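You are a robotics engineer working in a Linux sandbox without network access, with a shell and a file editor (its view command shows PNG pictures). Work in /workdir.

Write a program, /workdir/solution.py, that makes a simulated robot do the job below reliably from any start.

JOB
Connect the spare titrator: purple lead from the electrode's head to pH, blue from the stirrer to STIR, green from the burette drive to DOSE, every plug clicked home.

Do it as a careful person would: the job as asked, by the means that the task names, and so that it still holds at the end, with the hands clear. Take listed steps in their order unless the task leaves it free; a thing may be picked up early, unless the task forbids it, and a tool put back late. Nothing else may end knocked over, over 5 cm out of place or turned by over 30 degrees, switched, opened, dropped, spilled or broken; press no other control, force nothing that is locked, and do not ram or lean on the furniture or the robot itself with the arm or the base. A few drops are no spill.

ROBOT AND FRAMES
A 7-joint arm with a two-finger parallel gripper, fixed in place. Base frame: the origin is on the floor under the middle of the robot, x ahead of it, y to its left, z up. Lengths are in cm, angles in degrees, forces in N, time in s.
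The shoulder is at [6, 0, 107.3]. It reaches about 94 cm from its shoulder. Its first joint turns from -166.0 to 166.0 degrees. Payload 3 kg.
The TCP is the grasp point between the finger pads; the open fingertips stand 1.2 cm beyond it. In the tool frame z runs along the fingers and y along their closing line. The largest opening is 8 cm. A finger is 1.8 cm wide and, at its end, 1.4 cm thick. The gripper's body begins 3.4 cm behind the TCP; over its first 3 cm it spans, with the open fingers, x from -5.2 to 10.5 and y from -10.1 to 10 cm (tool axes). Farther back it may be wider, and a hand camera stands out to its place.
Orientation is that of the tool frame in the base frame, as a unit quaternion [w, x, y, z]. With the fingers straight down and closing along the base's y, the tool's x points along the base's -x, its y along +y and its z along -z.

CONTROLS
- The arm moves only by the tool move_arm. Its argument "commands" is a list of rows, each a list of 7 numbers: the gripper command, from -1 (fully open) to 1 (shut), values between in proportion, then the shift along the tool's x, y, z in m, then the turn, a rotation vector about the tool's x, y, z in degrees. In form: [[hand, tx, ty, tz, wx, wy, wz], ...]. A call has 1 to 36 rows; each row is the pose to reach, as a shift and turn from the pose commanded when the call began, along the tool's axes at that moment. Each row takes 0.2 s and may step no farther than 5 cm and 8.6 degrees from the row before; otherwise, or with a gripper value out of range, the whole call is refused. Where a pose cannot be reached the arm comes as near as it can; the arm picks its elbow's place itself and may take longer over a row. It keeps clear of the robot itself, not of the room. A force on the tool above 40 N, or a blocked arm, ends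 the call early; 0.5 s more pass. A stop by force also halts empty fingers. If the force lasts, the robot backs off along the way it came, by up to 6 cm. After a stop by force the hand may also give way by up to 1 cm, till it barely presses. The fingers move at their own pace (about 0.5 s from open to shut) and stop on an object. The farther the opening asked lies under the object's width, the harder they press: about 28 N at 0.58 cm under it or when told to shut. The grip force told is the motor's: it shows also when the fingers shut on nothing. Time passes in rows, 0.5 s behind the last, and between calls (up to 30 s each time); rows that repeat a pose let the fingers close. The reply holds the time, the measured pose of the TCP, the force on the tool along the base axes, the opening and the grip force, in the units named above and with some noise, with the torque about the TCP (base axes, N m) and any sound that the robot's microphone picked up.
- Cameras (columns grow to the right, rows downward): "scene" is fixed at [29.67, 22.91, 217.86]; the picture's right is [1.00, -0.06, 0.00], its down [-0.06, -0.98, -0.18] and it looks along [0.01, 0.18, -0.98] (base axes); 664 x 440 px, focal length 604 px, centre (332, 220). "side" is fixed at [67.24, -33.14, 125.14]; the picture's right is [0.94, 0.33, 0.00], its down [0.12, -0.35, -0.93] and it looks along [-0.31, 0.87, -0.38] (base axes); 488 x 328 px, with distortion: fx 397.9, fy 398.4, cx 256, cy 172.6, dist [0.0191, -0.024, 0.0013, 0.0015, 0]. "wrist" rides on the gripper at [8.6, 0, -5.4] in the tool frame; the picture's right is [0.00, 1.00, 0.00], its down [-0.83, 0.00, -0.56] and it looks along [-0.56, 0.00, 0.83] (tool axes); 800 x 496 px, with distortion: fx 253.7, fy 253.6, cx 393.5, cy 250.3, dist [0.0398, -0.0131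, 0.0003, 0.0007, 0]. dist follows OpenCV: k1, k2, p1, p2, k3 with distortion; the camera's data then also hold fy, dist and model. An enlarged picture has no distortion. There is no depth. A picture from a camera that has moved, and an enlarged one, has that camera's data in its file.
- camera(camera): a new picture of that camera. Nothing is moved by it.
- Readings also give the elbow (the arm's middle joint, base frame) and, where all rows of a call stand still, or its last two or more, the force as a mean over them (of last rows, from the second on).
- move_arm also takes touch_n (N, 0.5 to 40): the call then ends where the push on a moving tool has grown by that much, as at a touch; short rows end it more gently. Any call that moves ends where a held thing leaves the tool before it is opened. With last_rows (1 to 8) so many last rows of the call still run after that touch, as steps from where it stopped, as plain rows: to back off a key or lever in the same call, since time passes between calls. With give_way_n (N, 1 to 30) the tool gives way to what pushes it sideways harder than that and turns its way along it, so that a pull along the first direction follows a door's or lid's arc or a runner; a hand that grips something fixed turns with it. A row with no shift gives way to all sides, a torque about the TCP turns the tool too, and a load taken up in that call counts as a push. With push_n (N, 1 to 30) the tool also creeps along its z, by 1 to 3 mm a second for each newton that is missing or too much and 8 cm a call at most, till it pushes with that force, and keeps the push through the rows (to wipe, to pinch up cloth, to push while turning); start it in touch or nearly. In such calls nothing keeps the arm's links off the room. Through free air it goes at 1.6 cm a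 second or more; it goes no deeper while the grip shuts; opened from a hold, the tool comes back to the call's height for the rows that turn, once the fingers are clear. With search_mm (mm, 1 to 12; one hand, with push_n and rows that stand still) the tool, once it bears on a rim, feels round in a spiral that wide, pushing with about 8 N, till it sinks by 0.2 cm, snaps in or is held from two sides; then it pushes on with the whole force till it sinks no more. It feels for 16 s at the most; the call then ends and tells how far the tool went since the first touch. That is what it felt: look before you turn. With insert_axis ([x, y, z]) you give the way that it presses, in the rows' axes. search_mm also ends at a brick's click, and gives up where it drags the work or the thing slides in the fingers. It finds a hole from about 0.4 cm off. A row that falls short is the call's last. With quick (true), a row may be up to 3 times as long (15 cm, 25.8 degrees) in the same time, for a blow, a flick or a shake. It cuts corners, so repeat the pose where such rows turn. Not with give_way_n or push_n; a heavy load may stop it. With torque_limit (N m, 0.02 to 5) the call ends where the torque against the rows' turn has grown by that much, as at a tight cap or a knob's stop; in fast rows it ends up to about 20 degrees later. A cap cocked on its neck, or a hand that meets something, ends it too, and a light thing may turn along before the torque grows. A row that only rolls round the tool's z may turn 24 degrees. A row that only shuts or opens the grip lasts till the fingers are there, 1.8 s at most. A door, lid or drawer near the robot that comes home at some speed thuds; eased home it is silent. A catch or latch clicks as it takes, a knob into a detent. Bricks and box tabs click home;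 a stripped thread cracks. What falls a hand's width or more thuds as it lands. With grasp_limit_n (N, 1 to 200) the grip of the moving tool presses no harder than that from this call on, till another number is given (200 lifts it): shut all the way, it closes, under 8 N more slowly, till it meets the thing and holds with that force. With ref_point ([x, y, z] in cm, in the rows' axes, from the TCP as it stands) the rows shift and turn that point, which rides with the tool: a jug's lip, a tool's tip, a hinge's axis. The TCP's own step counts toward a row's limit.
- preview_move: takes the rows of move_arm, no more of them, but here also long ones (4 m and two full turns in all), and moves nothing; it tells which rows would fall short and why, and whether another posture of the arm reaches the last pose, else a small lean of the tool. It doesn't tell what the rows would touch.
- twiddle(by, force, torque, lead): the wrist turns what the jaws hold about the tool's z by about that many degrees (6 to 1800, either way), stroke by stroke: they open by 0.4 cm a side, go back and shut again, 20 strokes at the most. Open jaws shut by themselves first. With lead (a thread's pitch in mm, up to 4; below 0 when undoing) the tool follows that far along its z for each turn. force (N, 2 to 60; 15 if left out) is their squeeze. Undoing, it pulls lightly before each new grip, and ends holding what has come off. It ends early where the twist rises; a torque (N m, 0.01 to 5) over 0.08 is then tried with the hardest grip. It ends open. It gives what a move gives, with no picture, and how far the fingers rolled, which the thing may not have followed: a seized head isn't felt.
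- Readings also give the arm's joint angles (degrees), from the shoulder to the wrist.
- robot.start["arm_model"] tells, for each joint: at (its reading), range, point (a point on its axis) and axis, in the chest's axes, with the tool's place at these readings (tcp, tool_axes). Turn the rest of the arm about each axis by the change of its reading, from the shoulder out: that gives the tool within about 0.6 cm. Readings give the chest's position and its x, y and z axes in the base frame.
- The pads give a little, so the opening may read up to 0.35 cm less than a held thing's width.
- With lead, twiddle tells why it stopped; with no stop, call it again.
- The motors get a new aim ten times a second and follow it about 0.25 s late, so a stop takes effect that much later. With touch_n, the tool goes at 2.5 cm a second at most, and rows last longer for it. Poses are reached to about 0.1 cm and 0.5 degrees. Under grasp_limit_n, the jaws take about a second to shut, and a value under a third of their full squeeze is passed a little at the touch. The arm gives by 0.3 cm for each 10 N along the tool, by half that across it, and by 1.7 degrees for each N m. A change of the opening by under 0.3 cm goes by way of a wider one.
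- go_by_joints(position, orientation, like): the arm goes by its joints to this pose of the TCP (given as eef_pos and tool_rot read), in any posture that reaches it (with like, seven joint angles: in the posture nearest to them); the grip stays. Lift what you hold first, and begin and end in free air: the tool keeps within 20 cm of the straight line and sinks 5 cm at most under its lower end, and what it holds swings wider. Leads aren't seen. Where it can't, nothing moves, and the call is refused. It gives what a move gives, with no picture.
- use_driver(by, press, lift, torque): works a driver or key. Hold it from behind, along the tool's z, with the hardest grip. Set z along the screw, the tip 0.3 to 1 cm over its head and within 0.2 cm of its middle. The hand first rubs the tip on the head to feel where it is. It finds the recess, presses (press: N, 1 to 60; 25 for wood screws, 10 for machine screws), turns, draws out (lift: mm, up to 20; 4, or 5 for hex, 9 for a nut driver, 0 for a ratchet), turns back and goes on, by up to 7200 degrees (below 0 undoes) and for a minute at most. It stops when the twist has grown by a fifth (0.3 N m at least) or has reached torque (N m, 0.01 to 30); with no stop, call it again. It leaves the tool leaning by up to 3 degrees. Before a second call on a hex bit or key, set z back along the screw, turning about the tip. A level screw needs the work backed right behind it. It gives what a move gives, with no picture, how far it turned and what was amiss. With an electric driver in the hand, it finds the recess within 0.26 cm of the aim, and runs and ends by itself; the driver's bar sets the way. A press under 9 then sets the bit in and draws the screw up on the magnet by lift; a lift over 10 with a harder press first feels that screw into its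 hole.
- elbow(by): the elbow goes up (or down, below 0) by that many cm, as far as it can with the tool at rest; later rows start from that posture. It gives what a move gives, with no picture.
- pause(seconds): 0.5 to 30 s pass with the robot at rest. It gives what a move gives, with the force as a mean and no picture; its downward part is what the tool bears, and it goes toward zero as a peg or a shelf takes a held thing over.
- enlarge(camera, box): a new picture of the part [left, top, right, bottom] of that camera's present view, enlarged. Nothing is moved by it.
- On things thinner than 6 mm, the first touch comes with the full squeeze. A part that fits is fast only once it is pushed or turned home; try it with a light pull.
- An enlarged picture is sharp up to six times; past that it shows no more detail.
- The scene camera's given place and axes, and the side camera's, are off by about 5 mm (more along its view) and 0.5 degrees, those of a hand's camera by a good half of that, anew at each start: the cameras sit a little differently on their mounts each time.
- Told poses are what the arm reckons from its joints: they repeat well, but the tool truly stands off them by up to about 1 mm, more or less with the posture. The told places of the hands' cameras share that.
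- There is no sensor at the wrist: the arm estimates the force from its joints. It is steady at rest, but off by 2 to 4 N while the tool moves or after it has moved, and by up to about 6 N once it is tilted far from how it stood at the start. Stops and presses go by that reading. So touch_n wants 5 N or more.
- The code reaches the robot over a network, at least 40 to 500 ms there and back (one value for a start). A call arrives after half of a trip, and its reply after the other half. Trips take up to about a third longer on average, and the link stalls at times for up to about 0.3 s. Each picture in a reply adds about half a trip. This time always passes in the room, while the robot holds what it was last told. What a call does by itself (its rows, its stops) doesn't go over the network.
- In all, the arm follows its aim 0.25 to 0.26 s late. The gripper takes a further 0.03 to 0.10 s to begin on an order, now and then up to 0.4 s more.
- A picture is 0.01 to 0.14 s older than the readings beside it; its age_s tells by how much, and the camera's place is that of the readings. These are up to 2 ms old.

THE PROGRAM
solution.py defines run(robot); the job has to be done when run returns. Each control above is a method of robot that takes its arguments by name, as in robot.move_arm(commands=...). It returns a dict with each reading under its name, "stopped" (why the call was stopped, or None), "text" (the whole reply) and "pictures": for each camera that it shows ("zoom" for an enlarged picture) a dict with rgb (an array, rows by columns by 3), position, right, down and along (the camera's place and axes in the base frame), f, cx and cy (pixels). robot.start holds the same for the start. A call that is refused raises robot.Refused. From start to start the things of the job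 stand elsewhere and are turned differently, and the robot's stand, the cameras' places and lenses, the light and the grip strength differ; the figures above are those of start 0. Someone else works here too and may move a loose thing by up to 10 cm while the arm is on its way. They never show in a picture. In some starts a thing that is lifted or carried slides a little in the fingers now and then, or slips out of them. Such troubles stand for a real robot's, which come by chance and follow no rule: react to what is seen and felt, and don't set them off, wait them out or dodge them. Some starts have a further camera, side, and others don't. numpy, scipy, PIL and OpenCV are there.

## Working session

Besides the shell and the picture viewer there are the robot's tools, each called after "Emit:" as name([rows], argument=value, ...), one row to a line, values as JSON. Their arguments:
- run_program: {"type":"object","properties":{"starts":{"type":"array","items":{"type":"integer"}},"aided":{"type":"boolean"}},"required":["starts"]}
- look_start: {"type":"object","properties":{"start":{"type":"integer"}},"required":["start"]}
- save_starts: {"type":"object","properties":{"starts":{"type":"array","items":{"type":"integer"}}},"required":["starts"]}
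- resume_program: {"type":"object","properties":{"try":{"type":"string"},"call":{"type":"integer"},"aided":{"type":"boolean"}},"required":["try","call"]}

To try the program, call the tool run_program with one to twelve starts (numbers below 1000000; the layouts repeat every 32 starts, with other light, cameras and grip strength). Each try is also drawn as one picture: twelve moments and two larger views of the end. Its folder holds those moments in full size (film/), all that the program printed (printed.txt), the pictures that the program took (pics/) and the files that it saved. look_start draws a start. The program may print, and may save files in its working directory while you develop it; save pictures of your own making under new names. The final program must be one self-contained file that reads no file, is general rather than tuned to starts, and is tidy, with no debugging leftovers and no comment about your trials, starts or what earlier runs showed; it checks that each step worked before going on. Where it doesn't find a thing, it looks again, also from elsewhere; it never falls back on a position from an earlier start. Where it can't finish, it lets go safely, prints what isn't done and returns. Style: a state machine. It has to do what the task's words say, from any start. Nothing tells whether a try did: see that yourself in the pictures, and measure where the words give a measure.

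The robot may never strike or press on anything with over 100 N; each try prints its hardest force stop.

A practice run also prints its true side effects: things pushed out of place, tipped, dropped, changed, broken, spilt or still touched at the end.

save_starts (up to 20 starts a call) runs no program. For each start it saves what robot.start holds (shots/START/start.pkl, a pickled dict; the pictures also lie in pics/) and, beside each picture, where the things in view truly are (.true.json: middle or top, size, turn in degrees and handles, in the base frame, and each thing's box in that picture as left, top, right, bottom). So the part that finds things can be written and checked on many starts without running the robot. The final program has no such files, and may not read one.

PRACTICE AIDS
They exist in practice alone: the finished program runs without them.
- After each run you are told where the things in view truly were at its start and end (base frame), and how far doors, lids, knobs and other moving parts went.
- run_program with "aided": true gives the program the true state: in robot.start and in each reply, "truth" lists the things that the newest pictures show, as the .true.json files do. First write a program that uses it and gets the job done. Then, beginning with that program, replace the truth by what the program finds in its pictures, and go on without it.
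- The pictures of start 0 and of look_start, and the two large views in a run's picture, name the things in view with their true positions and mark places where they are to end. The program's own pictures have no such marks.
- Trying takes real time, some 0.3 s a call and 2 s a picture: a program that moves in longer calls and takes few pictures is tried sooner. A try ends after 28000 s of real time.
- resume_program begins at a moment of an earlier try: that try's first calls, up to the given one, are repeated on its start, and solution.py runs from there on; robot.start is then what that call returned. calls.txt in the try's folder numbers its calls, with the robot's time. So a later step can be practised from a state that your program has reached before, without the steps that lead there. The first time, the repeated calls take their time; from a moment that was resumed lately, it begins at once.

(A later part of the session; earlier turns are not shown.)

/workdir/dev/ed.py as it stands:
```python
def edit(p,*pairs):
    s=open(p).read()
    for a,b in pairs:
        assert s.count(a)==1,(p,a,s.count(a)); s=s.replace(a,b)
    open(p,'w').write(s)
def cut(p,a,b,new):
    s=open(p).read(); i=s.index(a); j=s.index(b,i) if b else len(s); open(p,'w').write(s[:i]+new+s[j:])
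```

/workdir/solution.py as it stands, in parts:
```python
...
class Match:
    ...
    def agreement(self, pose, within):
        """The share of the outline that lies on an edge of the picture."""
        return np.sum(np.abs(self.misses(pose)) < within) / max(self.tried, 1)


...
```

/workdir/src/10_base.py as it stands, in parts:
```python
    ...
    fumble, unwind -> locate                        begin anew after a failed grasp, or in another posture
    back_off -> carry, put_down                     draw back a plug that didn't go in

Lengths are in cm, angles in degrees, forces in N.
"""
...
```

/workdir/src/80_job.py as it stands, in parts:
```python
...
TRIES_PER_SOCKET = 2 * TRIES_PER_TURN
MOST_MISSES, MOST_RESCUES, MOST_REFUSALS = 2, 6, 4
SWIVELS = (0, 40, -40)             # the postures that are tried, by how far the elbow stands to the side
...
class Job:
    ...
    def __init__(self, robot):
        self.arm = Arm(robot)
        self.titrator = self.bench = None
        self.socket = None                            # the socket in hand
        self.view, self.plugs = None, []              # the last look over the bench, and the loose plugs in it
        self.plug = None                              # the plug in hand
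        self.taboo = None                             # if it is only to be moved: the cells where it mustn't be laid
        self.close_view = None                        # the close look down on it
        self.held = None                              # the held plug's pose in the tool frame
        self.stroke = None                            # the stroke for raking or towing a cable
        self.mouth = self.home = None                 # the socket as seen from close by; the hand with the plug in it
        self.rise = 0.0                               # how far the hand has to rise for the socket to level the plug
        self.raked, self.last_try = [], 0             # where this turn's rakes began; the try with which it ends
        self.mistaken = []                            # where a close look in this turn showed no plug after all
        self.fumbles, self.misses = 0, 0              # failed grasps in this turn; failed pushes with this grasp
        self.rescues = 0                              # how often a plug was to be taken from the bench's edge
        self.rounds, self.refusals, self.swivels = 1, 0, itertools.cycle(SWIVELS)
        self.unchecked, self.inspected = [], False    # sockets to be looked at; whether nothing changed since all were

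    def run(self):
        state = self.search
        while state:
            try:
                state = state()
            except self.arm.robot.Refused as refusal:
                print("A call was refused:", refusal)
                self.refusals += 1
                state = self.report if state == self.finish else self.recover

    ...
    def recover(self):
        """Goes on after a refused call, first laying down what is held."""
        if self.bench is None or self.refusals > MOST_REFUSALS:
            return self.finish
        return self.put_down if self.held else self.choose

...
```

```bash
cd /workdir; cat src/20_view.py src/30_pads.py src/40_sockets.py; sed -n '/def survey/,/def choose/p' src/80_job.py
```

```text
# ---------------------------------------------------------------- pictures

class Optics:
    """What is learnt about the hand camera: its true seat on the mount and its colour cast."""

    def __init__(self):
        self.seat = np.zeros(6)
        self.gain = np.ones(3, np.float32)


class View:
    """A picture of the hand camera, with the pose and opening of the hand that took it."""

    def __init__(self, picture, tool, opening, optics):
        self.raw, self.tool, self.opening, self.optics = picture["rgb"], tool, opening, optics
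        axes = np.column_stack([picture["right"], picture["down"], picture["along"]])
        self.told = Pose(picture["position"], axes)
        self.focal = np.array([picture["f"], picture.get("fy", picture["f"])], float)
        self.centre = np.array([picture["cx"], picture["cy"]], float) - 0.5
        self.dist = np.array(picture.get("dist", np.zeros(5)), float)
        self.size = np.array(self.raw.shape[1::-1])

    @property
    def camera(self):
        return self.told.nudged(self.optics.seat)

    def project(self, points):
        """Pixels of base frame points; those behind the camera land far outside."""
        q = self.camera.local(points)
        x, y = (np.clip(q[..., i] / np.maximum(q[..., 2], 1e-3), -2.2, 2.2) for i in (0, 1))
        k1, k2, p1, p2, k3 = self.dist
        r2 = x * x + y * y
        s = np.minimum(r2, 4.0)
        radial = 1 + s * (k1 + s * (k2 + s * k3))
        bent = np.stack([x * radial + 2 * p1 * x * y + p2 * (r2 + 2 * x * x),
                         y * radial + 2 * p2 * x * y + p1 * (r2 + 2 * y * y)], axis=-1)
        return np.where(q[..., 2:] > 0.1, bent * self.focal + self.centre, -1e4)

    def rays(self, pixels):
        flat = ((np.asarray(pixels, float) - self.centre) / self.focal).reshape(-1, 1, 2)
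        flat = cv2.undistortPoints(flat, np.eye(3), self.dist).reshape(-1, 2)
        rays = np.column_stack([flat, np.ones(len(flat))]) @ self.camera.R.T
        return rays / np.linalg.norm(rays, axis=1, keepdims=True)

    def on_plane(self, pixels, point, normal=UP):
        rays, eye = self.rays(pixels), self.camera.p
        return eye + rays * (np.dot(point - eye, normal) / (rays @ normal))[:, None]

    def shows(self, pixels, border=2):
        return np.all((pixels >= border) & (pixels <= self.size - 1 - border), axis=-1)

    def scale(self, point):
        """Pixels to the cm at a point."""
        return self.focal[0] / max(self.camera.local(point)[2], 1.0)

    @cached_property
    def rgb(self):
        return cv2.GaussianBlur(self.raw.astype(np.float32), (0, 0), 0.7) * self.optics.gain

    @cached_property
    def dark(self):
        return -self.rgb.mean(axis=2)

    @cached_property
    def hsv(self):
        return cv2.cvtColor(self.rgb / 255, cv2.COLOR_RGB2HSV)

    @cached_property
    def masks(self):
        """For each lead, 1 where a pixel has its colour."""
        hue, saturation, value = cv2.split(self.hsv)
        vivid = (saturation > 0.3) & (saturation * value > 0.05)
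        return {colour: (vivid & (hue > low) & (hue < high)).astype(np.float32) for colour, (low, high) in HUES.items()}

    @cached_property
    def tints(self):
        """For each lead, how strongly a pixel leans toward its colour."""
        r, g, b = cv2.split(self.rgb)
        return {"purple": np.minimum(r, b) - g, "green": g - np.maximum(r, b), "blue": np.minimum(b - r, b + g - 2 * r)}

    def purity(self, colour):
        """From 0 to 1, how surely a pixel has a lead's colour, in light or shade."""
        share = self.tints[colour] / (12 - self.dark)
        return np.clip((share / max(np.percentile(share, 98), 0.3) - 0.08) / 0.35, 0, 1).astype(np.float32)


def sample(image, pixels):
    """The image's values at an array of pixels."""
    grid = np.asarray(pixels, np.float32)
    rows = grid.reshape(len(grid), -1, 2)
    values = cv2.remap(image, rows, None, cv2.INTER_LINEAR, borderMode=cv2.BORDER_REPLICATE)
    return values.reshape(grid.shape[:-1] + image.shape[2:])


class Outline:
    """Points on the edges of a model, each with its edge's direction and a point on the inner side."""

    def __init__(self, points, tangents, inner):
        self.points, self.tangents = np.array(points, float), np.array(tangents, float)
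        self.inner = np.broadcast_to(inner, self.points.shape).astype(float)

    @classmethod
    def of_segments(cls, segments, count):
        """From (start, end, inner point) triples."""
        share = ((np.arange(count) + 0.5) / count)[None, :, None]
        start, end, inner = np.array(segments, float).transpose(1, 0, 2)[:, :, None]
        points = start + share * (end - start)
        spread = lambda a: np.broadcast_to(a, points.shape).reshape(-1, 3)
        return cls(spread(points), spread(end - start), spread(inner))

    @classmethod
    def of_circle(cls, radius, count, x=0.0):
        """A circle round the model's x axis."""
        angle = np.linspace(0, 2 * np.pi, count, endpoint=False)
        rim = np.column_stack([0 * angle, np.cos(angle), np.sin(angle)])
        return cls(radius * rim + [x, 0, 0], np.cross([1, 0, 0], rim), [x, 0, 0])

    def __add__(self, other):
        return Outline(*(np.vstack([getattr(self, name), getattr(other, name)])
                         for name in ("points", "tangents", "inner")))

    def only(self, keep):
        return Outline(self.points[keep], self.tangents[keep], self.inner[keep])

    def inside_out(self):
        return Outline(self.points, self.tangents, 1.1 * self.points - 0.1 * self.inner)

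    def drawn(self, view, pose):
        """The points' pixels and the outward normals there."""
        pixels = view.project(pose(self.points))
        along = view.project(pose(self.points + 0.01 * self.tangents)) - pixels
        normals = along[:, ::-1] * [1, -1] / (np.linalg.norm(along, axis=1, keepdims=True) + 1e-9)
        outward = np.sum(normals * (pixels - view.project(pose(self.inner))), axis=1)
        return pixels, normals * np.where(outward < 0, -1, 1)[:, None]


class Match:
    """The steps down in a score image that lie within reach (pixels) of a model's outline."""

    def __init__(self, view, score, outline, pose, reach, least):
        pixels, normals = outline.drawn(view, pose)
        steps = np.arange(-reach - 1.5, reach + 1.51, 0.5)
        profile = sample(score, pixels[:, None] + steps[None, :, None] * normals[:, None])
        drop, steps = profile[:, :-4] - profile[:, 4:], steps[2:-2]
        best = 1 + np.argmax((drop * (1 - 0.4 * (steps / (reach + 1)) ** 2))[:, 1:-1], axis=1)
        before, peak, after = (drop[np.arange(len(best)), best + i] for i in (-1, 0, 1))
        offset = steps[best] + np.clip(0.25 * (after - before) / (2 * peak - before - after + 1e-6), -0.5, 0.5)
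        keep = (peak > least) & (peak >= np.maximum(before, after)) & view.shows(pixels)
        self.view, self.tried = view, len(pixels)
        self.points, self.normals = outline.points[keep], normals[keep]
        self.found = (pixels + offset[:, None] * normals)[keep]

    def misses(self, pose):
        return np.sum((self.view.project(pose(self.points)) - self.found) * self.normals, axis=1)

    def agreement(self, pose, within):
        """The share of the outline that lies on an edge of the picture."""
        return np.sum(np.abs(self.misses(pose)) < within) / max(self.tried, 1)


def solve(misses, start, prior):
    """Least squares that let stray edges go but keep to the prior (a function of the unknowns)."""
    def residuals(x):
        m = misses(x)
        return np.concatenate([np.sign(m) * np.sqrt(np.log1p(m * m)), prior(x)])
    return least_squares(residuals, start, x_scale="jac", max_nfev=25).x


# ---------------------------------------------------------------- the hand camera's seat

SEAT_SPREAD = np.array([0.3, 0.3, 0.3, 0.2, 0.2, 0.3])
# Edges of a finger pad that the hand camera sees against something lighter,
# as tool x, distance from the pad's face, tool z.
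PAD_EDGES = np.array([[[0.86, 0.2, 0.93], [0.86, 0.8, 0.93]],
                      [[-0.86, 0.15, -0.6], [-0.86, 0.7, -0.6]],
                      [[0.86, 0.925, -0.45], [0.86, 0.925, 0.75]],
                      [[-0.75, 0.8, -0.6], [0.75, 0.8, -0.6]],
                      [[-0.86, -0.025, -0.5], [-0.86, -0.025, -0.1]]])


def pad_outline(opening):
    segments = [np.vstack([edge, [0, 0.45, 0.3]]) + [0, opening / 2, 0] for edge in PAD_EDGES]
    return Outline.of_segments([s * [1, side, 1] for side in (-1, 1) for s in segments], 8)


def match_pads(view, reach):
    return Match(view, view.dark, pad_outline(view.opening), view.tool, reach, 12)


def learn_optics(view):
    """Finds the camera's shift from the open pads and its colour cast from the white fingers."""
    optics = view.optics
    optics.seat = np.zeros(6)
    outline = pad_outline(view.opening)
    _, normals = outline.drawn(view, view.tool)
    shade = cv2.GaussianBlur(np.log(view.raw.mean(axis=2, dtype=np.float32) + 10), (0, 0), 1.2)
    shifts = np.array(list(itertools.product(np.arange(-1.2, 1.21, 0.08), repeat=3)))
    pixels = view.project(view.tool(outline.points)[None] - (shifts @ view.told.R.T)[:, None])
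    contrast = sample(shade, pixels + 2.5 * normals) - sample(shade, pixels - 2.5 * normals)
    optics.seat[:3] = shifts[np.argmax(np.clip(contrast, -0.5, 0.5).sum(axis=1))]

    fingers = [[0.0, side * (view.opening / 2 + y), z] for side in (-1, 1)
               for y, z in ((1.2, -0.85), (1.45, -1.3), (1.7, -1.7))]
    white = np.median(sample(cv2.blur(view.raw, (5, 5)), view.project(view.tool(fingers))), axis=0)
    optics.gain = (white.mean() / white).astype(np.float32)

    for reach in (3, 1.5):
        match = match_pads(view, reach)

        def misses(seat):
            optics.seat = seat
            return match.misses(view.tool) / 0.4
        optics.seat = solve(misses, optics.seat, lambda seat: seat / SEAT_SPREAD)
    return match.agreement(view.tool, 1.0) > 0.5


# ---------------------------------------------------------------- sockets
# A socket's pose has its origin in the mouth and x pointing into the hole.

RING_RADIUS = 1.415
SOCKET_PITCH = 5.0
SOCKET_HEIGHT = 5.0
RING = Outline.of_circle(RING_RADIUS, 48)
# For each device: the colours of the sockets on its face, and how far left of its middle they lie.
FACES = {"titrator": {"purple": SOCKET_PITCH, "blue": 0.0, "green": -SOCKET_PITCH},
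         "stirrer": {"blue": 0.0},
         "drive": {"green": 0.0}}


def discs(view, colour):
    """The middles (pixels) and areas of the elliptic patches of a colour."""
    mask = cv2.morphologyEx(view.masks[colour].astype(np.uint8), cv2.MORPH_OPEN, np.ones((2, 2), np.uint8))
    found = []
    for contour in cv2.findContours(mask, cv2.RETR_EXTERNAL, cv2.CHAIN_APPROX_NONE)[0]:
        area = cv2.contourArea(contour)
        if area < 30 or len(contour) < 12:
            continue
        middle, (a, b), _ = cv2.fitEllipse(contour)
        if min(a, b) > 0.25 * max(a, b) and abs(area / (np.pi * a * b / 4) - 1) < 0.08:
            found.append((np.array(middle) - 0.5, area + len(contour) / 2))
    return found


def ring_misfit(view, socket, area):
    """How far a patch's area is from that of a socket's ring (as a logarithm)."""
    drawn = cv2.contourArea(view.project(socket(RING.points)).astype(np.float32))
    return abs(np.log(area / max(drawn, 1e-3)))


def find_titrator(view):
    """The pose of the titrator's middle socket, from its row of three rings."""
    eye, best, least = view.camera.p, None, 1.0
    for row in itertools.product(*(discs(view, colour) for colour in FACES["titrator"])):
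        rays = view.rays([middle for middle, _ in row])
        if np.any(rays[:, 2] > -0.05):
            continue
        left, middle, right = rays / -rays[:, 2:]
        depth = 2 * SOCKET_PITCH / max(np.linalg.norm(left - right), 1e-6)
        across = left - right
        pose = Pose(eye + depth * middle, level_axes(np.degrees(np.arctan2(-across[0], across[1]))))
        if pose.local(eye)[0] > -5 or np.linalg.norm(pose.p[:2]) > 110:
            continue
        misfit = depth * np.linalg.norm((left + right) / 2 - middle) + max(
            ring_misfit(view, pose * Pose([0, y, 0]), area)
            for y, (_, area) in zip(FACES["titrator"].values(), row))
        if misfit < least:
            best, least = pose, misfit
    return best


def find_device(views, titrator, colour):
    """The pose of the single socket of a device that stands beside the titrator."""
    best, least = None, 0.9
    for view in views:
        for middle, area in discs(view, colour):
            pose = Pose(view.on_plane([middle], titrator.p)[0], titrator.R)
            depth, side, _ = titrator.local(pose.p)
            misfit = ring_misfit(view, pose, area) + 0.15 * abs(depth)
            if abs(depth) < 7 and 13 < abs(side) < 36 and misfit < least:
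                best, least = pose, misfit
    return best


def fit_faces(views, faces):
    """Fits the devices' poses and the camera's seat to the rings and pads in several views.

    Returns the poses, and for each device the number of views in which its rings were well seen.
    """
    optics, names = views[0].optics, list(faces)
    rings = [(name, colour, Pose([0, y, 0])) for name in names for colour, y in FACES[name].items()]
    pads = [match_pads(view, 2) for view in views if view.dist.any()]
    x = np.concatenate([optics.seat] + [[*faces[name].p, faces[name].heading] for name in names])
    start = x.copy()

    def poses(x):
        return {name: Pose(v[:3], level_axes(v[3])) for name, v in zip(names, x[6:].reshape(-1, 4))}

    def misses(x):
        optics.seat, now = x[:6], poses(x)
        return np.concatenate([m.misses(now[name] * ring) / (blur * m.view.scale(now[name].p))
                               for name, ring, m in matches] + [m.misses(m.view.tool) / 0.4 for m in pads])

    for reach, blur in ((1.0, 0.3), (0.5, 0.1), (0.25, 0.04), (0.15, 0.03)):
        optics.seat, now, matches = x[:6], poses(x), []
        for view, (name, colour, ring) in itertools.product(views, rings):
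            pixels = max(2.0, reach * view.scale(now[name].p))
            match = Match(view, view.tints[colour], RING, now[name] * ring, pixels, 3)
            if len(match.points) > 0.5 * match.tried:
                matches.append((name, ring, match))
        x = solve(misses, x, lambda x: np.concatenate([x[:6] / SEAT_SPREAD, (x - start)[6:] / 5]))
    optics.seat, now = x[:6], poses(x)
    seen = {name: {id(m.view) for n, ring, m in matches if n == name
                   and m.agreement(now[name] * ring, 0.12 * m.view.scale(now[name].p)) > 0.6} for name in names}
    return now, {name: len(ids) for name, ids in seen.items()}


    def survey(self):
        """Measures the devices, the electrode's head and the bench from several sides."""
        arm, frame = self.arm, self.titrator.shifted(-SOCKET_HEIGHT * UP)
        for shift in (0, -5, 4):
            views = []
            for side, heading in ((-14, -10), (14, 10)):
                arm.move(hand_at(frame, 10, side + shift, LOOKOUT_HEIGHT, 0, heading))
                views.append(arm.look())
            faces = {"titrator": self.titrator, "stirrer": find_device(views, self.titrator, "blue"),
                     "drive": find_device(views, self.titrator, "green")}
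            head = faces["stirrer"] and find_head(views[-1], faces["stirrer"])
            if not (head and faces["drive"]):
                continue
            heads = [arm.zoom(head([1, 0, 0]), 2.5)]
            arm.move(hand_at(frame, 7, frame.local(head.p)[1] + 9 + shift / 2, LOOKOUT_HEIGHT - 3, 0, -35))
            views.append(arm.look())
            heads.append(arm.zoom(head([1, 0, 0]), 2.5))
            arm.move(hand_at(frame, 14, 12, 22, 12), hand_at(frame, 12, shift / 2, 13, 22))
            close = [arm.look()] + [arm.zoom(face([[0, y, 0] for y in FACES[name].values()]), 3.0)
                                    for name, face in faces.items()]
            faces, seen = fit_faces(views + close, faces)
            head = fit_head(heads, head)
            if head and min(seen.values()) >= 2:
                self.bench = Bench(faces, head, views)
                return self.choose
            arm.move(hand_at(frame, 12, 0, LOOKOUT_HEIGHT, 0))
        return self.finish

    def choose(self):
```

```bash
cd /workdir; cat > /tmp/e.py <<'E'
exec(open('dev/ed.py').read())
edit('src/30_pads.py',('''    return match.agreement(view.tool, 1.0) > 0.5
''',''))
edit('src/10_base.py',('''    back_off -> carry, put_down                     draw back a plug that didn't go in
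''','''    back_off -> carry, put_down                     draw back a plug that didn't go in
    recover -> choose, put_down, finish             go on after a refused call or a fit that broke down
'''))
edit('src/80_job.py',
('MOST_MISSES, MOST_RESCUES, MOST_REFUSALS = 2, 6, 4','MOST_MISSES, MOST_RESCUES, MOST_FAULTS = 2, 6, 4'),
('self.rounds, self.refusals, self.swivels','self.rounds, self.faults, self.swivels'),
('''            except self.arm.robot.Refused as refusal:
                print("A call was refused:", refusal)
                self.refusals += 1
''','''            except (self.arm.robot.Refused, ValueError, IndexError, cv2.error) as fault:
                print(f"The step '{state.__name__}' failed: {fault}")
                self.faults += 1
'''),
('"""Goes on after a refused call, first laying down what is held."""','"""Goes on after a step has failed, first laying down what is held."""'),
('self.refusals > MOST_REFUSALS','self.faults > MOST_FAULTS'))
E
python3 /tmp/e.py; grep -n -i "refus" src/*.py; cat src/[1-8]*.py > solution.py; python3 -m py_compile solution.py; awk 'length>120{print FNR": "length}' solution.py; grep -n -i -E "print\(|open\(|pickle|trial|start [0-9]|truth|debug|todo" solution.py; wc solution.py; md5sum solution.py; cp solution.py old/final_079.py; cp -r src old/src_079
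```

```text
src/10_base.py:14:    recover -> choose, put_down, finish             go on after a refused call or a fit that broke down
src/70_arm.py:77:        with suppress(self.robot.Refused):
src/80_job.py:40:            except (self.arm.robot.Refused, ValueError, IndexError, cv2.error) as fault:
1370:                print(f"The step '{state.__name__}' failed: {fault}")
1861:            print("Not done: the devices and their sockets weren't found, so no lead is connected.")
1865:                print(f"Not done: the {socket.colour} lead isn't home in {socket.name}.")
 1870 11445 95796 solution.py
ffedf45127e3ab7492d51ffd28c97a50  solution.py
```

Emit:
run_program(starts=[272,273,274,275,276,277,278,279])

```text
start 272: the program ran to its end; ended at 268 s after 189 calls; force stops 0; side effects: none; picture: runs/079_start272/film.png
truly, at the start (base frame, cm): green lead middle [48.8, 1.7, 74.3]; green plug middle [48.5, 24.1, 74.6], turned 0.0 degrees; green plug middle [48.7, -20.8, 74.6], turned -180.0 degrees; blue lead middle [62.4, 11.6, 74.3]; blue plug middle [60.8, 34.2, 74.7], turned 11.0 degrees; blue plug middle [61.0, -11.0, 74.7], turned 175.0 degrees; purple lead middle [60.0, 0.0, 74.3]; purple plug middle [58.9, 24.3, 74.7], turned 9.0 degrees; purple plug middle [58.6, -24.4, 74.7], turned 177.0 degrees
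truly, at the end (base frame, cm): green lead middle [53.3, -10.2, 76.3]; green plug middle [63.7, -4.0, 79.0], turned -90.0 degrees; green plug middle [63.7, -21.5, 79.0], turned -90.0 degrees; blue lead middle [54.7, 8.5, 77.0]; blue plug middle [64.0, 23.4, 79.0], turned -89.0 degrees; blue plug middle [64.0, 1.0, 79.0], turned -90.0 degrees; purple lead middle [65.6, 18.1, 85.7]; purple plug middle [70.8, 23.5, 94.5], turned -75.0 degrees; purple plug middle [63.8, 6.0, 79.0], turned -90.0 degrees; green case middle [52.3, -43.0, 74.8], turned -96.0 degrees; tin middle [60.8, -43.0, 74.8], turned -75.0 degrees
truly, parts that move: mailer left inner wall turns from 90 (shut) to 0 (open) degrees: 0 at the start, 0 to 0 on the way, 0 at the end; mailer left wall top turns from 90 (shut) to 0 (open) degrees: 0 at the start, 0 to 0 on the way, 0 at the end; mailer left outer wall turns from 90 (shut) to 0 (open) degrees: 0 at the start, 0 to 0 on the way, 0 at the end; mailer left back ear turns from 90 (shut) to 0 (open) degrees: 0 at the start, 0 to 0 on the way, 0 at the end; mailer left front ear turns from 90 (shut) to 0 (open) degrees: -0 at the start, -0 to -0 on the way, -0 at the end

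start 273: the program ran to its end; ended at 331 s after 227 calls; force stops 0; side effects: none; picture: runs/079_start273/film.png
truly, at the start (base frame, cm): green lead middle [29.7, 42.6, 74.3]; green plug middle [12.4, 56.9, 74.6], turned 50.0 degrees; green plug middle [46.8, 28.0, 74.6], turned -130.0 degrees; blue lead middle [27.7, 59.6, 74.3]; blue plug middle [11.1, 74.8, 74.7], turned 48.0 degrees; blue plug middle [44.7, 44.7, 74.7], turned -133.0 degrees; purple lead middle [35.7, 49.3, 74.4]; purple plug middle [21.0, 68.4, 74.7], turned 39.0 degrees; purple plug middle [52.6, 32.1, 74.7], turned -132.0 degrees
truly, at the end (base frame, cm): green lead middle [37.7, 38.1, 76.4]; green plug middle [40.8, 49.3, 79.0], turned -45.0 degrees; green plug middle [53.2, 36.9, 79.0], turned -45.0 degrees; blue lead middle [24.6, 52.1, 76.6]; blue plug middle [21.6, 68.9, 79.0], turned -45.0 degrees; blue plug middle [37.5, 53.0, 79.0], turned -45.0 degrees; purple lead middle [26.4, 65.6, 85.9]; purple plug middle [26.4, 73.8, 94.6], turned -23.0 degrees; purple plug middle [33.8, 56.4, 79.0], turned -45.0 degrees; green case middle [60.3, 13.7, 74.8], turned -51.0 degrees; tin middle [66.3, 19.7, 74.8], turned -30.0 degrees
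truly, parts that move: mailer left inner wall turns from 90 (shut) to 0 (open) degrees: 0 at the start, 0 to 0 on the way, 0 at the end; mailer left wall top turns from 90 (shut) to 0 (open) degrees: 0 at the start, 0 to 0 on the way, 0 at the end; mailer left outer wall turns from 90 (shut) to 0 (open) degrees: 0 at the start, 0 to 0 on the way, 0 at the end; mailer left front ear turns from 90 (shut) to 0 (open) degrees: -0 at the start, -0 to -0 on the way, -0 at the end; mailer left back ear turns from 90 (shut) to 0 (open) degrees: 0 at the start, 0 to 0 on the way, 0 at the end

start 274: the program ran to its end; ended at 275 s after 200 calls; force stops 0; side effects: none; picture: runs/079_start274/film.png
truly, at the start (base frame, cm): green lead middle [31.4, 35.6, 74.3]; green plug middle [15.5, 51.5, 74.6], turned 45.0 degrees; green plug middle [47.0, 19.5, 74.6], turned -135.0 degrees; blue lead middle [30.4, 54.4, 74.3]; blue plug middle [16.5, 71.7, 74.7], turned 51.0 degrees; blue plug middle [43.7, 36.3, 74.7], turned -134.0 degrees; purple lead middle [33.4, 52.5, 74.4]; purple plug middle [13.9, 67.2, 74.7], turned 48.0 degrees; purple plug middle [51.9, 36.5, 74.7], turned -130.0 degrees; white flask middle [58.5, 3.6, 74.9], turned -37.0 degrees
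truly, at the end (base frame, cm): green lead middle [42.6, 31.5, 76.5]; green plug middle [44.4, 45.8, 79.0], turned -45.0 degrees; green plug middle [56.7, 33.4, 79.0], turned -45.0 degrees; blue lead middle [25.3, 49.7, 76.6]; blue plug middle [25.1, 65.4, 79.0], turned -45.0 degrees; blue plug middle [41.0, 49.5, 79.0], turned -45.0 degrees; purple lead middle [30.5, 61.3, 86.4]; purple plug middle [29.9, 70.2, 94.5], turned -120.0 degrees; purple plug middle [37.3, 52.9, 79.0], turned -45.0 degrees; green case middle [63.9, 10.1, 74.8], turned -51.0 degrees; tin middle [69.9, 16.1, 74.8], turned -30.0 degrees
truly, parts that move: mailer left inner wall turns from 90 (shut) to 0 (open) degrees: 0 at the start, 0 to 0 on the way, 0 at the end; mailer left wall top turns from 90 (shut) to 0 (open) degrees: 0 at the start, 0 to 0 on the way, 0 at the end; mailer left outer wall turns from 90 (shut) to 0 (open) degrees: 0 at the start, 0 to 0 on the way, 0 at the end; mailer left front ear turns from 90 (shut) to 0 (open) degrees: -0 at the start, -0 to -0 on the way, -0 at the end; mailer left back ear turns from 90 (shut) to 0 (open) degrees: 0 at the start, 0 to 0 on the way, 0 at the end

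start 275: the program ran to its end; ended at 307 s after 213 calls; force stops 0; side effects: none; picture: runs/079_start275/film.png
truly, at the start (base frame, cm): green lead middle [28.2, 39.0, 74.3]; green plug middle [12.2, 54.6, 74.6], turned 45.0 degrees; green plug middle [44.0, 23.0, 74.6], turned -135.0 degrees; blue lead middle [27.1, 55.3, 74.4]; blue plug middle [13.3, 73.3, 74.7], turned 39.0 degrees; blue plug middle [40.2, 36.7, 74.7], turned -138.0 degrees; purple lead middle [26.2, 52.7, 74.3]; purple plug middle [7.0, 67.5, 74.7], turned 45.0 degrees; purple plug middle [46.2, 39.3, 74.7], turned -131.0 degrees; white flask middle [54.9, 7.2, 74.9], turned -37.0 degrees
truly, at the end (base frame, cm): green lead middle [39.1, 35.0, 76.5]; green plug middle [40.8, 49.3, 79.0], turned -45.0 degrees; green plug middle [53.2, 36.9, 79.0], turned -45.0 degrees; blue lead middle [23.8, 55.7, 77.3]; blue plug middle [21.5, 69.0, 79.0], turned -46.0 degrees; blue plug middle [37.5, 53.0, 79.0], turned 135.0 degrees; purple lead middle [26.7, 64.4, 85.1]; purple plug middle [26.4, 73.7, 94.5], turned -76.0 degrees; purple plug middle [33.8, 56.4, 79.0], turned -45.0 degrees; green case middle [60.3, 13.6, 74.8], turned -51.0 degrees; tin middle [66.3, 19.7, 74.8], turned -30.0 degrees
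truly, parts that move: mailer left inner wall turns from 90 (shut) to 0 (open) degrees: 0 at the start, 0 to 0 on the way, 0 at the end; mailer left wall top turns from 90 (shut) to 0 (open) degrees: 0 at the start, 0 to 0 on the way, 0 at the end; mailer left outer wall turns from 90 (shut) to 0 (open) degrees: 0 at the start, 0 to 0 on the way, 0 at the end; mailer left back ear turns from 90 (shut) to 0 (open) degrees: 0 at the start, 0 to 0 on the way, 0 at the end

start 276: the program ran to its end; ended at 284 s after 202 calls; force stops 0; side effects: none; picture: runs/079_start276/film.png
truly, at the start (base frame, cm): green lead middle [31.7, 30.1, 74.3]; green plug middle [17.1, 47.2, 74.6], turned 40.0 degrees; green plug middle [45.9, 12.8, 74.6], turned -140.0 degrees; blue lead middle [25.9, 46.2, 74.3]; blue plug middle [11.8, 64.0, 74.7], turned 38.0 degrees; blue plug middle [39.7, 28.2, 74.7], turned -142.0 degrees; purple lead middle [39.9, 37.0, 74.3]; purple plug middle [22.8, 54.5, 74.7], turned 44.0 degrees; purple plug middle [56.7, 19.2, 74.7], turned -136.0 degrees
truly, at the end (base frame, cm): green lead middle [41.3, 27.4, 76.4]; green plug middle [44.4, 38.7, 79.0], turned -46.0 degrees; green plug middle [56.8, 26.3, 79.0], turned -45.0 degrees; blue lead middle [28.1, 41.5, 76.5]; blue plug middle [25.1, 58.3, 79.0], turned -45.0 degrees; blue plug middle [41.0, 42.4, 79.0], turned -44.0 degrees; purple lead middle [30.0, 55.6, 85.7]; purple plug middle [29.9, 63.1, 94.5], turned -39.0 degrees; purple plug middle [37.3, 45.8, 79.0], turned -45.0 degrees; green case middle [63.9, 3.0, 74.8], turned -51.0 degrees; tin middle [69.9, 9.1, 74.8], turned -30.0 degrees
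truly, parts that move: mailer left inner wall turns from 90 (shut) to 0 (open) degrees: 0 at the start, 0 to 0 on the way, 0 at the end; mailer left wall top turns from 90 (shut) to 0 (open) degrees: 0 at the start, 0 to 0 on the way, 0 at the end; mailer left outer wall turns from 90 (shut) to 0 (open) degrees: 0 at the start, 0 to 0 on the way, 0 at the end; mailer left back ear turns from 90 (shut) to 0 (open) degrees: 0 at the start, 0 to 0 on the way, 0 at the end

start 277: the program ran to its end; ended at 461 s after 262 calls; force stops 0; side effects: none; picture: runs/079_start277/film.png
truly, at the start (base frame, cm): green lead middle [40.0, 30.8, 74.3]; green plug middle [22.4, 44.8, 74.6], turned 51.0 degrees; green plug middle [57.3, 16.5, 74.6], turned -129.0 degrees; blue lead middle [36.4, 48.6, 74.3]; blue plug middle [23.1, 67.0, 74.7], turned 35.0 degrees; blue plug middle [49.3, 30.0, 74.7], turned -144.0 degrees; purple lead middle [38.8, 39.7, 74.3]; purple plug middle [17.7, 52.0, 74.7], turned 59.0 degrees; purple plug middle [59.8, 27.1, 74.7], turned -121.0 degrees; white flask middle [65.6, -3.5, 74.9], turned -37.0 degrees
truly, at the end (base frame, cm): green lead middle [49.7, 24.4, 76.5]; green plug middle [51.5, 38.7, 79.0], turned -45.0 degrees; green plug middle [63.8, 26.3, 79.0], turned -45.0 degrees; blue lead middle [32.0, 46.6, 77.2]; blue plug middle [32.2, 58.3, 79.0], turned -46.0 degrees; blue plug middle [48.1, 42.4, 79.0], turned -45.0 degrees; purple lead middle [36.9, 53.7, 84.6]; purple plug middle [37.0, 63.1, 94.5], turned -18.0 degrees; purple plug middle [44.4, 45.8, 79.0], turned -45.0 degrees; green case middle [70.9, 3.0, 74.8], turned -51.0 degrees; tin middle [76.9, 9.1, 74.8], turned -30.0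 degrees
truly, parts that move: mailer left inner wall turns from 90 (shut) to 0 (open) degrees: 0 at the start, 0 to 0 on the way, 0 at the end; mailer left wall top turns from 90 (shut) to 0 (open) degrees: 0 at the start, 0 to 0 on the way, 0 at the end; mailer left outer wall turns from 90 (shut) to 0 (open) degrees: 0 at the start, 0 to 0 on the way, 0 at the end; mailer left front ear turns from 90 (shut) to 0 (open) degrees: -0 at the start, -0 to -0 on the way, -0 at the end; mailer left back ear turns from 90 (shut) to 0 (open) degrees: 0 at the start, 0 to 0 on the way, 0 at the end

start 278: the program ran to its end; ended at 276 s after 189 calls; force stops 0; side effects: none; picture: runs/079_start278/film.png
truly, at the start (base frame, cm): green lead middle [27.2, 41.8, 74.3]; green plug middle [10.5, 56.7, 74.6], turned 48.0 degrees; green plug middle [43.8, 26.6, 74.6], turned -132.0 degrees; blue lead middle [27.3, 58.0, 74.3]; blue plug middle [7.2, 68.6, 74.7], turned 60.0 degrees; blue plug middle [46.4, 46.0, 74.7], turned -126.0 degrees; purple lead middle [35.9, 46.8, 74.4]; purple plug middle [20.4, 65.8, 74.7], turned 31.0 degrees; purple plug middle [52.4, 28.7, 74.7], turned -136.0 degrees
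truly, at the end (base frame, cm): green lead middle [37.7, 38.1, 76.3]; green plug middle [40.8, 49.3, 79.0], turned -45.0 degrees; green plug middle [53.2, 36.9, 79.0], turned -45.0 degrees; blue lead middle [24.8, 52.0, 76.7]; blue plug middle [21.6, 68.9, 79.0], turned -44.0 degrees; blue plug middle [37.5, 53.0, 79.0], turned -45.0 degrees; purple lead middle [26.3, 66.3, 85.7]; purple plug middle [26.4, 73.8, 94.5], turned -1.0 degrees; purple plug middle [33.8, 56.4, 79.0], turned -45.0 degrees; green case middle [60.3, 13.6, 74.8], turned -51.0 degrees; tin middle [66.3, 19.7, 74.8], turned -30.0 degrees
truly, parts that move: mailer left inner wall turns from 90 (shut) to 0 (open) degrees: 0 at the start, 0 to 0 on the way, 0 at the end; mailer left outer wall turns from 90 (shut) to 0 (open) degrees: 0 at the start, 0 to 0 on the way, 0 at the end; mailer left back ear turns from 90 (shut) to 0 (open) degrees: 0 at the start, 0 to 0 on the way, 0 at the end; mailer left front ear turns from 90 (shut) to 0 (open) degrees: -0 at the start, -0 to -0 on the way, -0 at the end; mailer left wall top turns from 90 (shut) to 0 (open) degrees: 0 at the start, 0 to 0 on the way, 0 at the end

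start 279: the program ran to its end; ended at 360 s after 227 calls; force stops 0; side effects: none; picture: runs/079_start279/film.png
truly, at the start (base frame, cm): green lead middle [43.7, 43.1, 74.3]; green plug middle [26.1, 57.0, 74.6], turned 51.0 degrees; green plug middle [61.0, 28.9, 74.6], turned -129.0 degrees; blue lead middle [36.1, 58.2, 74.3]; blue plug middle [20.2, 74.4, 74.7], turned 44.0 degrees; blue plug middle [51.8, 41.7, 74.7], turned -136.0 degrees; purple lead middle [45.8, 54.4, 74.3]; purple plug middle [27.4, 70.6, 74.7], turned 48.0 degrees; purple plug middle [63.8, 37.8, 74.7], turned -132.0 degrees
truly, at the end (base frame, cm): green lead middle [48.3, 41.5, 76.3]; green plug middle [51.4, 52.9, 79.0], turned -45.0 degrees; green plug middle [63.8, 40.5, 79.0], turned -45.0 degrees; blue lead middle [35.4, 55.5, 76.8]; blue plug middle [32.2, 72.4, 79.0], turned -44.0 degrees; blue plug middle [48.1, 56.5, 79.0], turned -45.0 degrees; purple lead middle [37.2, 69.6, 85.8]; purple plug middle [37.1, 77.3, 94.6], turned -38.0 degrees; purple plug middle [44.4, 59.9, 79.0], turned -45.0 degrees; green case middle [70.9, 17.2, 74.8], turned -51.0 degrees
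truly, parts that move: mailer left inner wall turns from 90 (shut) to 0 (open) degrees: 0 at the start, 0 to 0 on the way, 0 at the end; mailer left wall top turns from 90 (shut) to 0 (open) degrees: 0 at the start, 0 to 0 on the way, 0 at the end; mailer left outer wall turns from 90 (shut) to 0 (open) degrees: 0 at the start, 0 to 0 on the way, 0 at the end; mailer left back ear turns from 90 (shut) to 0 (open) degrees: 0 at the start, 0 to 0 on the way, 0 at the end; mailer left front ear turns from 90 (shut) to 0 (open) degrees: -0 at the start, -0 to -0 on the way, -0 at the end
```

```bash
cd /workdir; md5sum solution.py; for d in runs/079_*; do echo "$d printed: [$(cat $d/printed.txt)]"; done; ls runs/079_start277; head -5 runs/079_start277/calls.txt | cut -c1-220; grep -h -o -i -E "snap|pop|thud|crack|left the tool|passed its[a-z ]*" runs/079_*/calls.txt | sort | uniq -c
```

```text
ffedf45127e3ab7492d51ffd28c97a50  solution.py
runs/079_start272 printed: []
runs/079_start273 printed: []
runs/079_start274 printed: []
runs/079_start275 printed: []
runs/079_start276 printed: []
runs/079_start277 printed: []
runs/079_start278 printed: []
runs/079_start279 printed: []
calls.txt
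film
film.png
pics
printed.txt
solution.py
1 1.3 s move_arm
2 1.7 s camera
3 4.2 s move_arm
4 4.6 s camera
5 7.0 s move_arm
```

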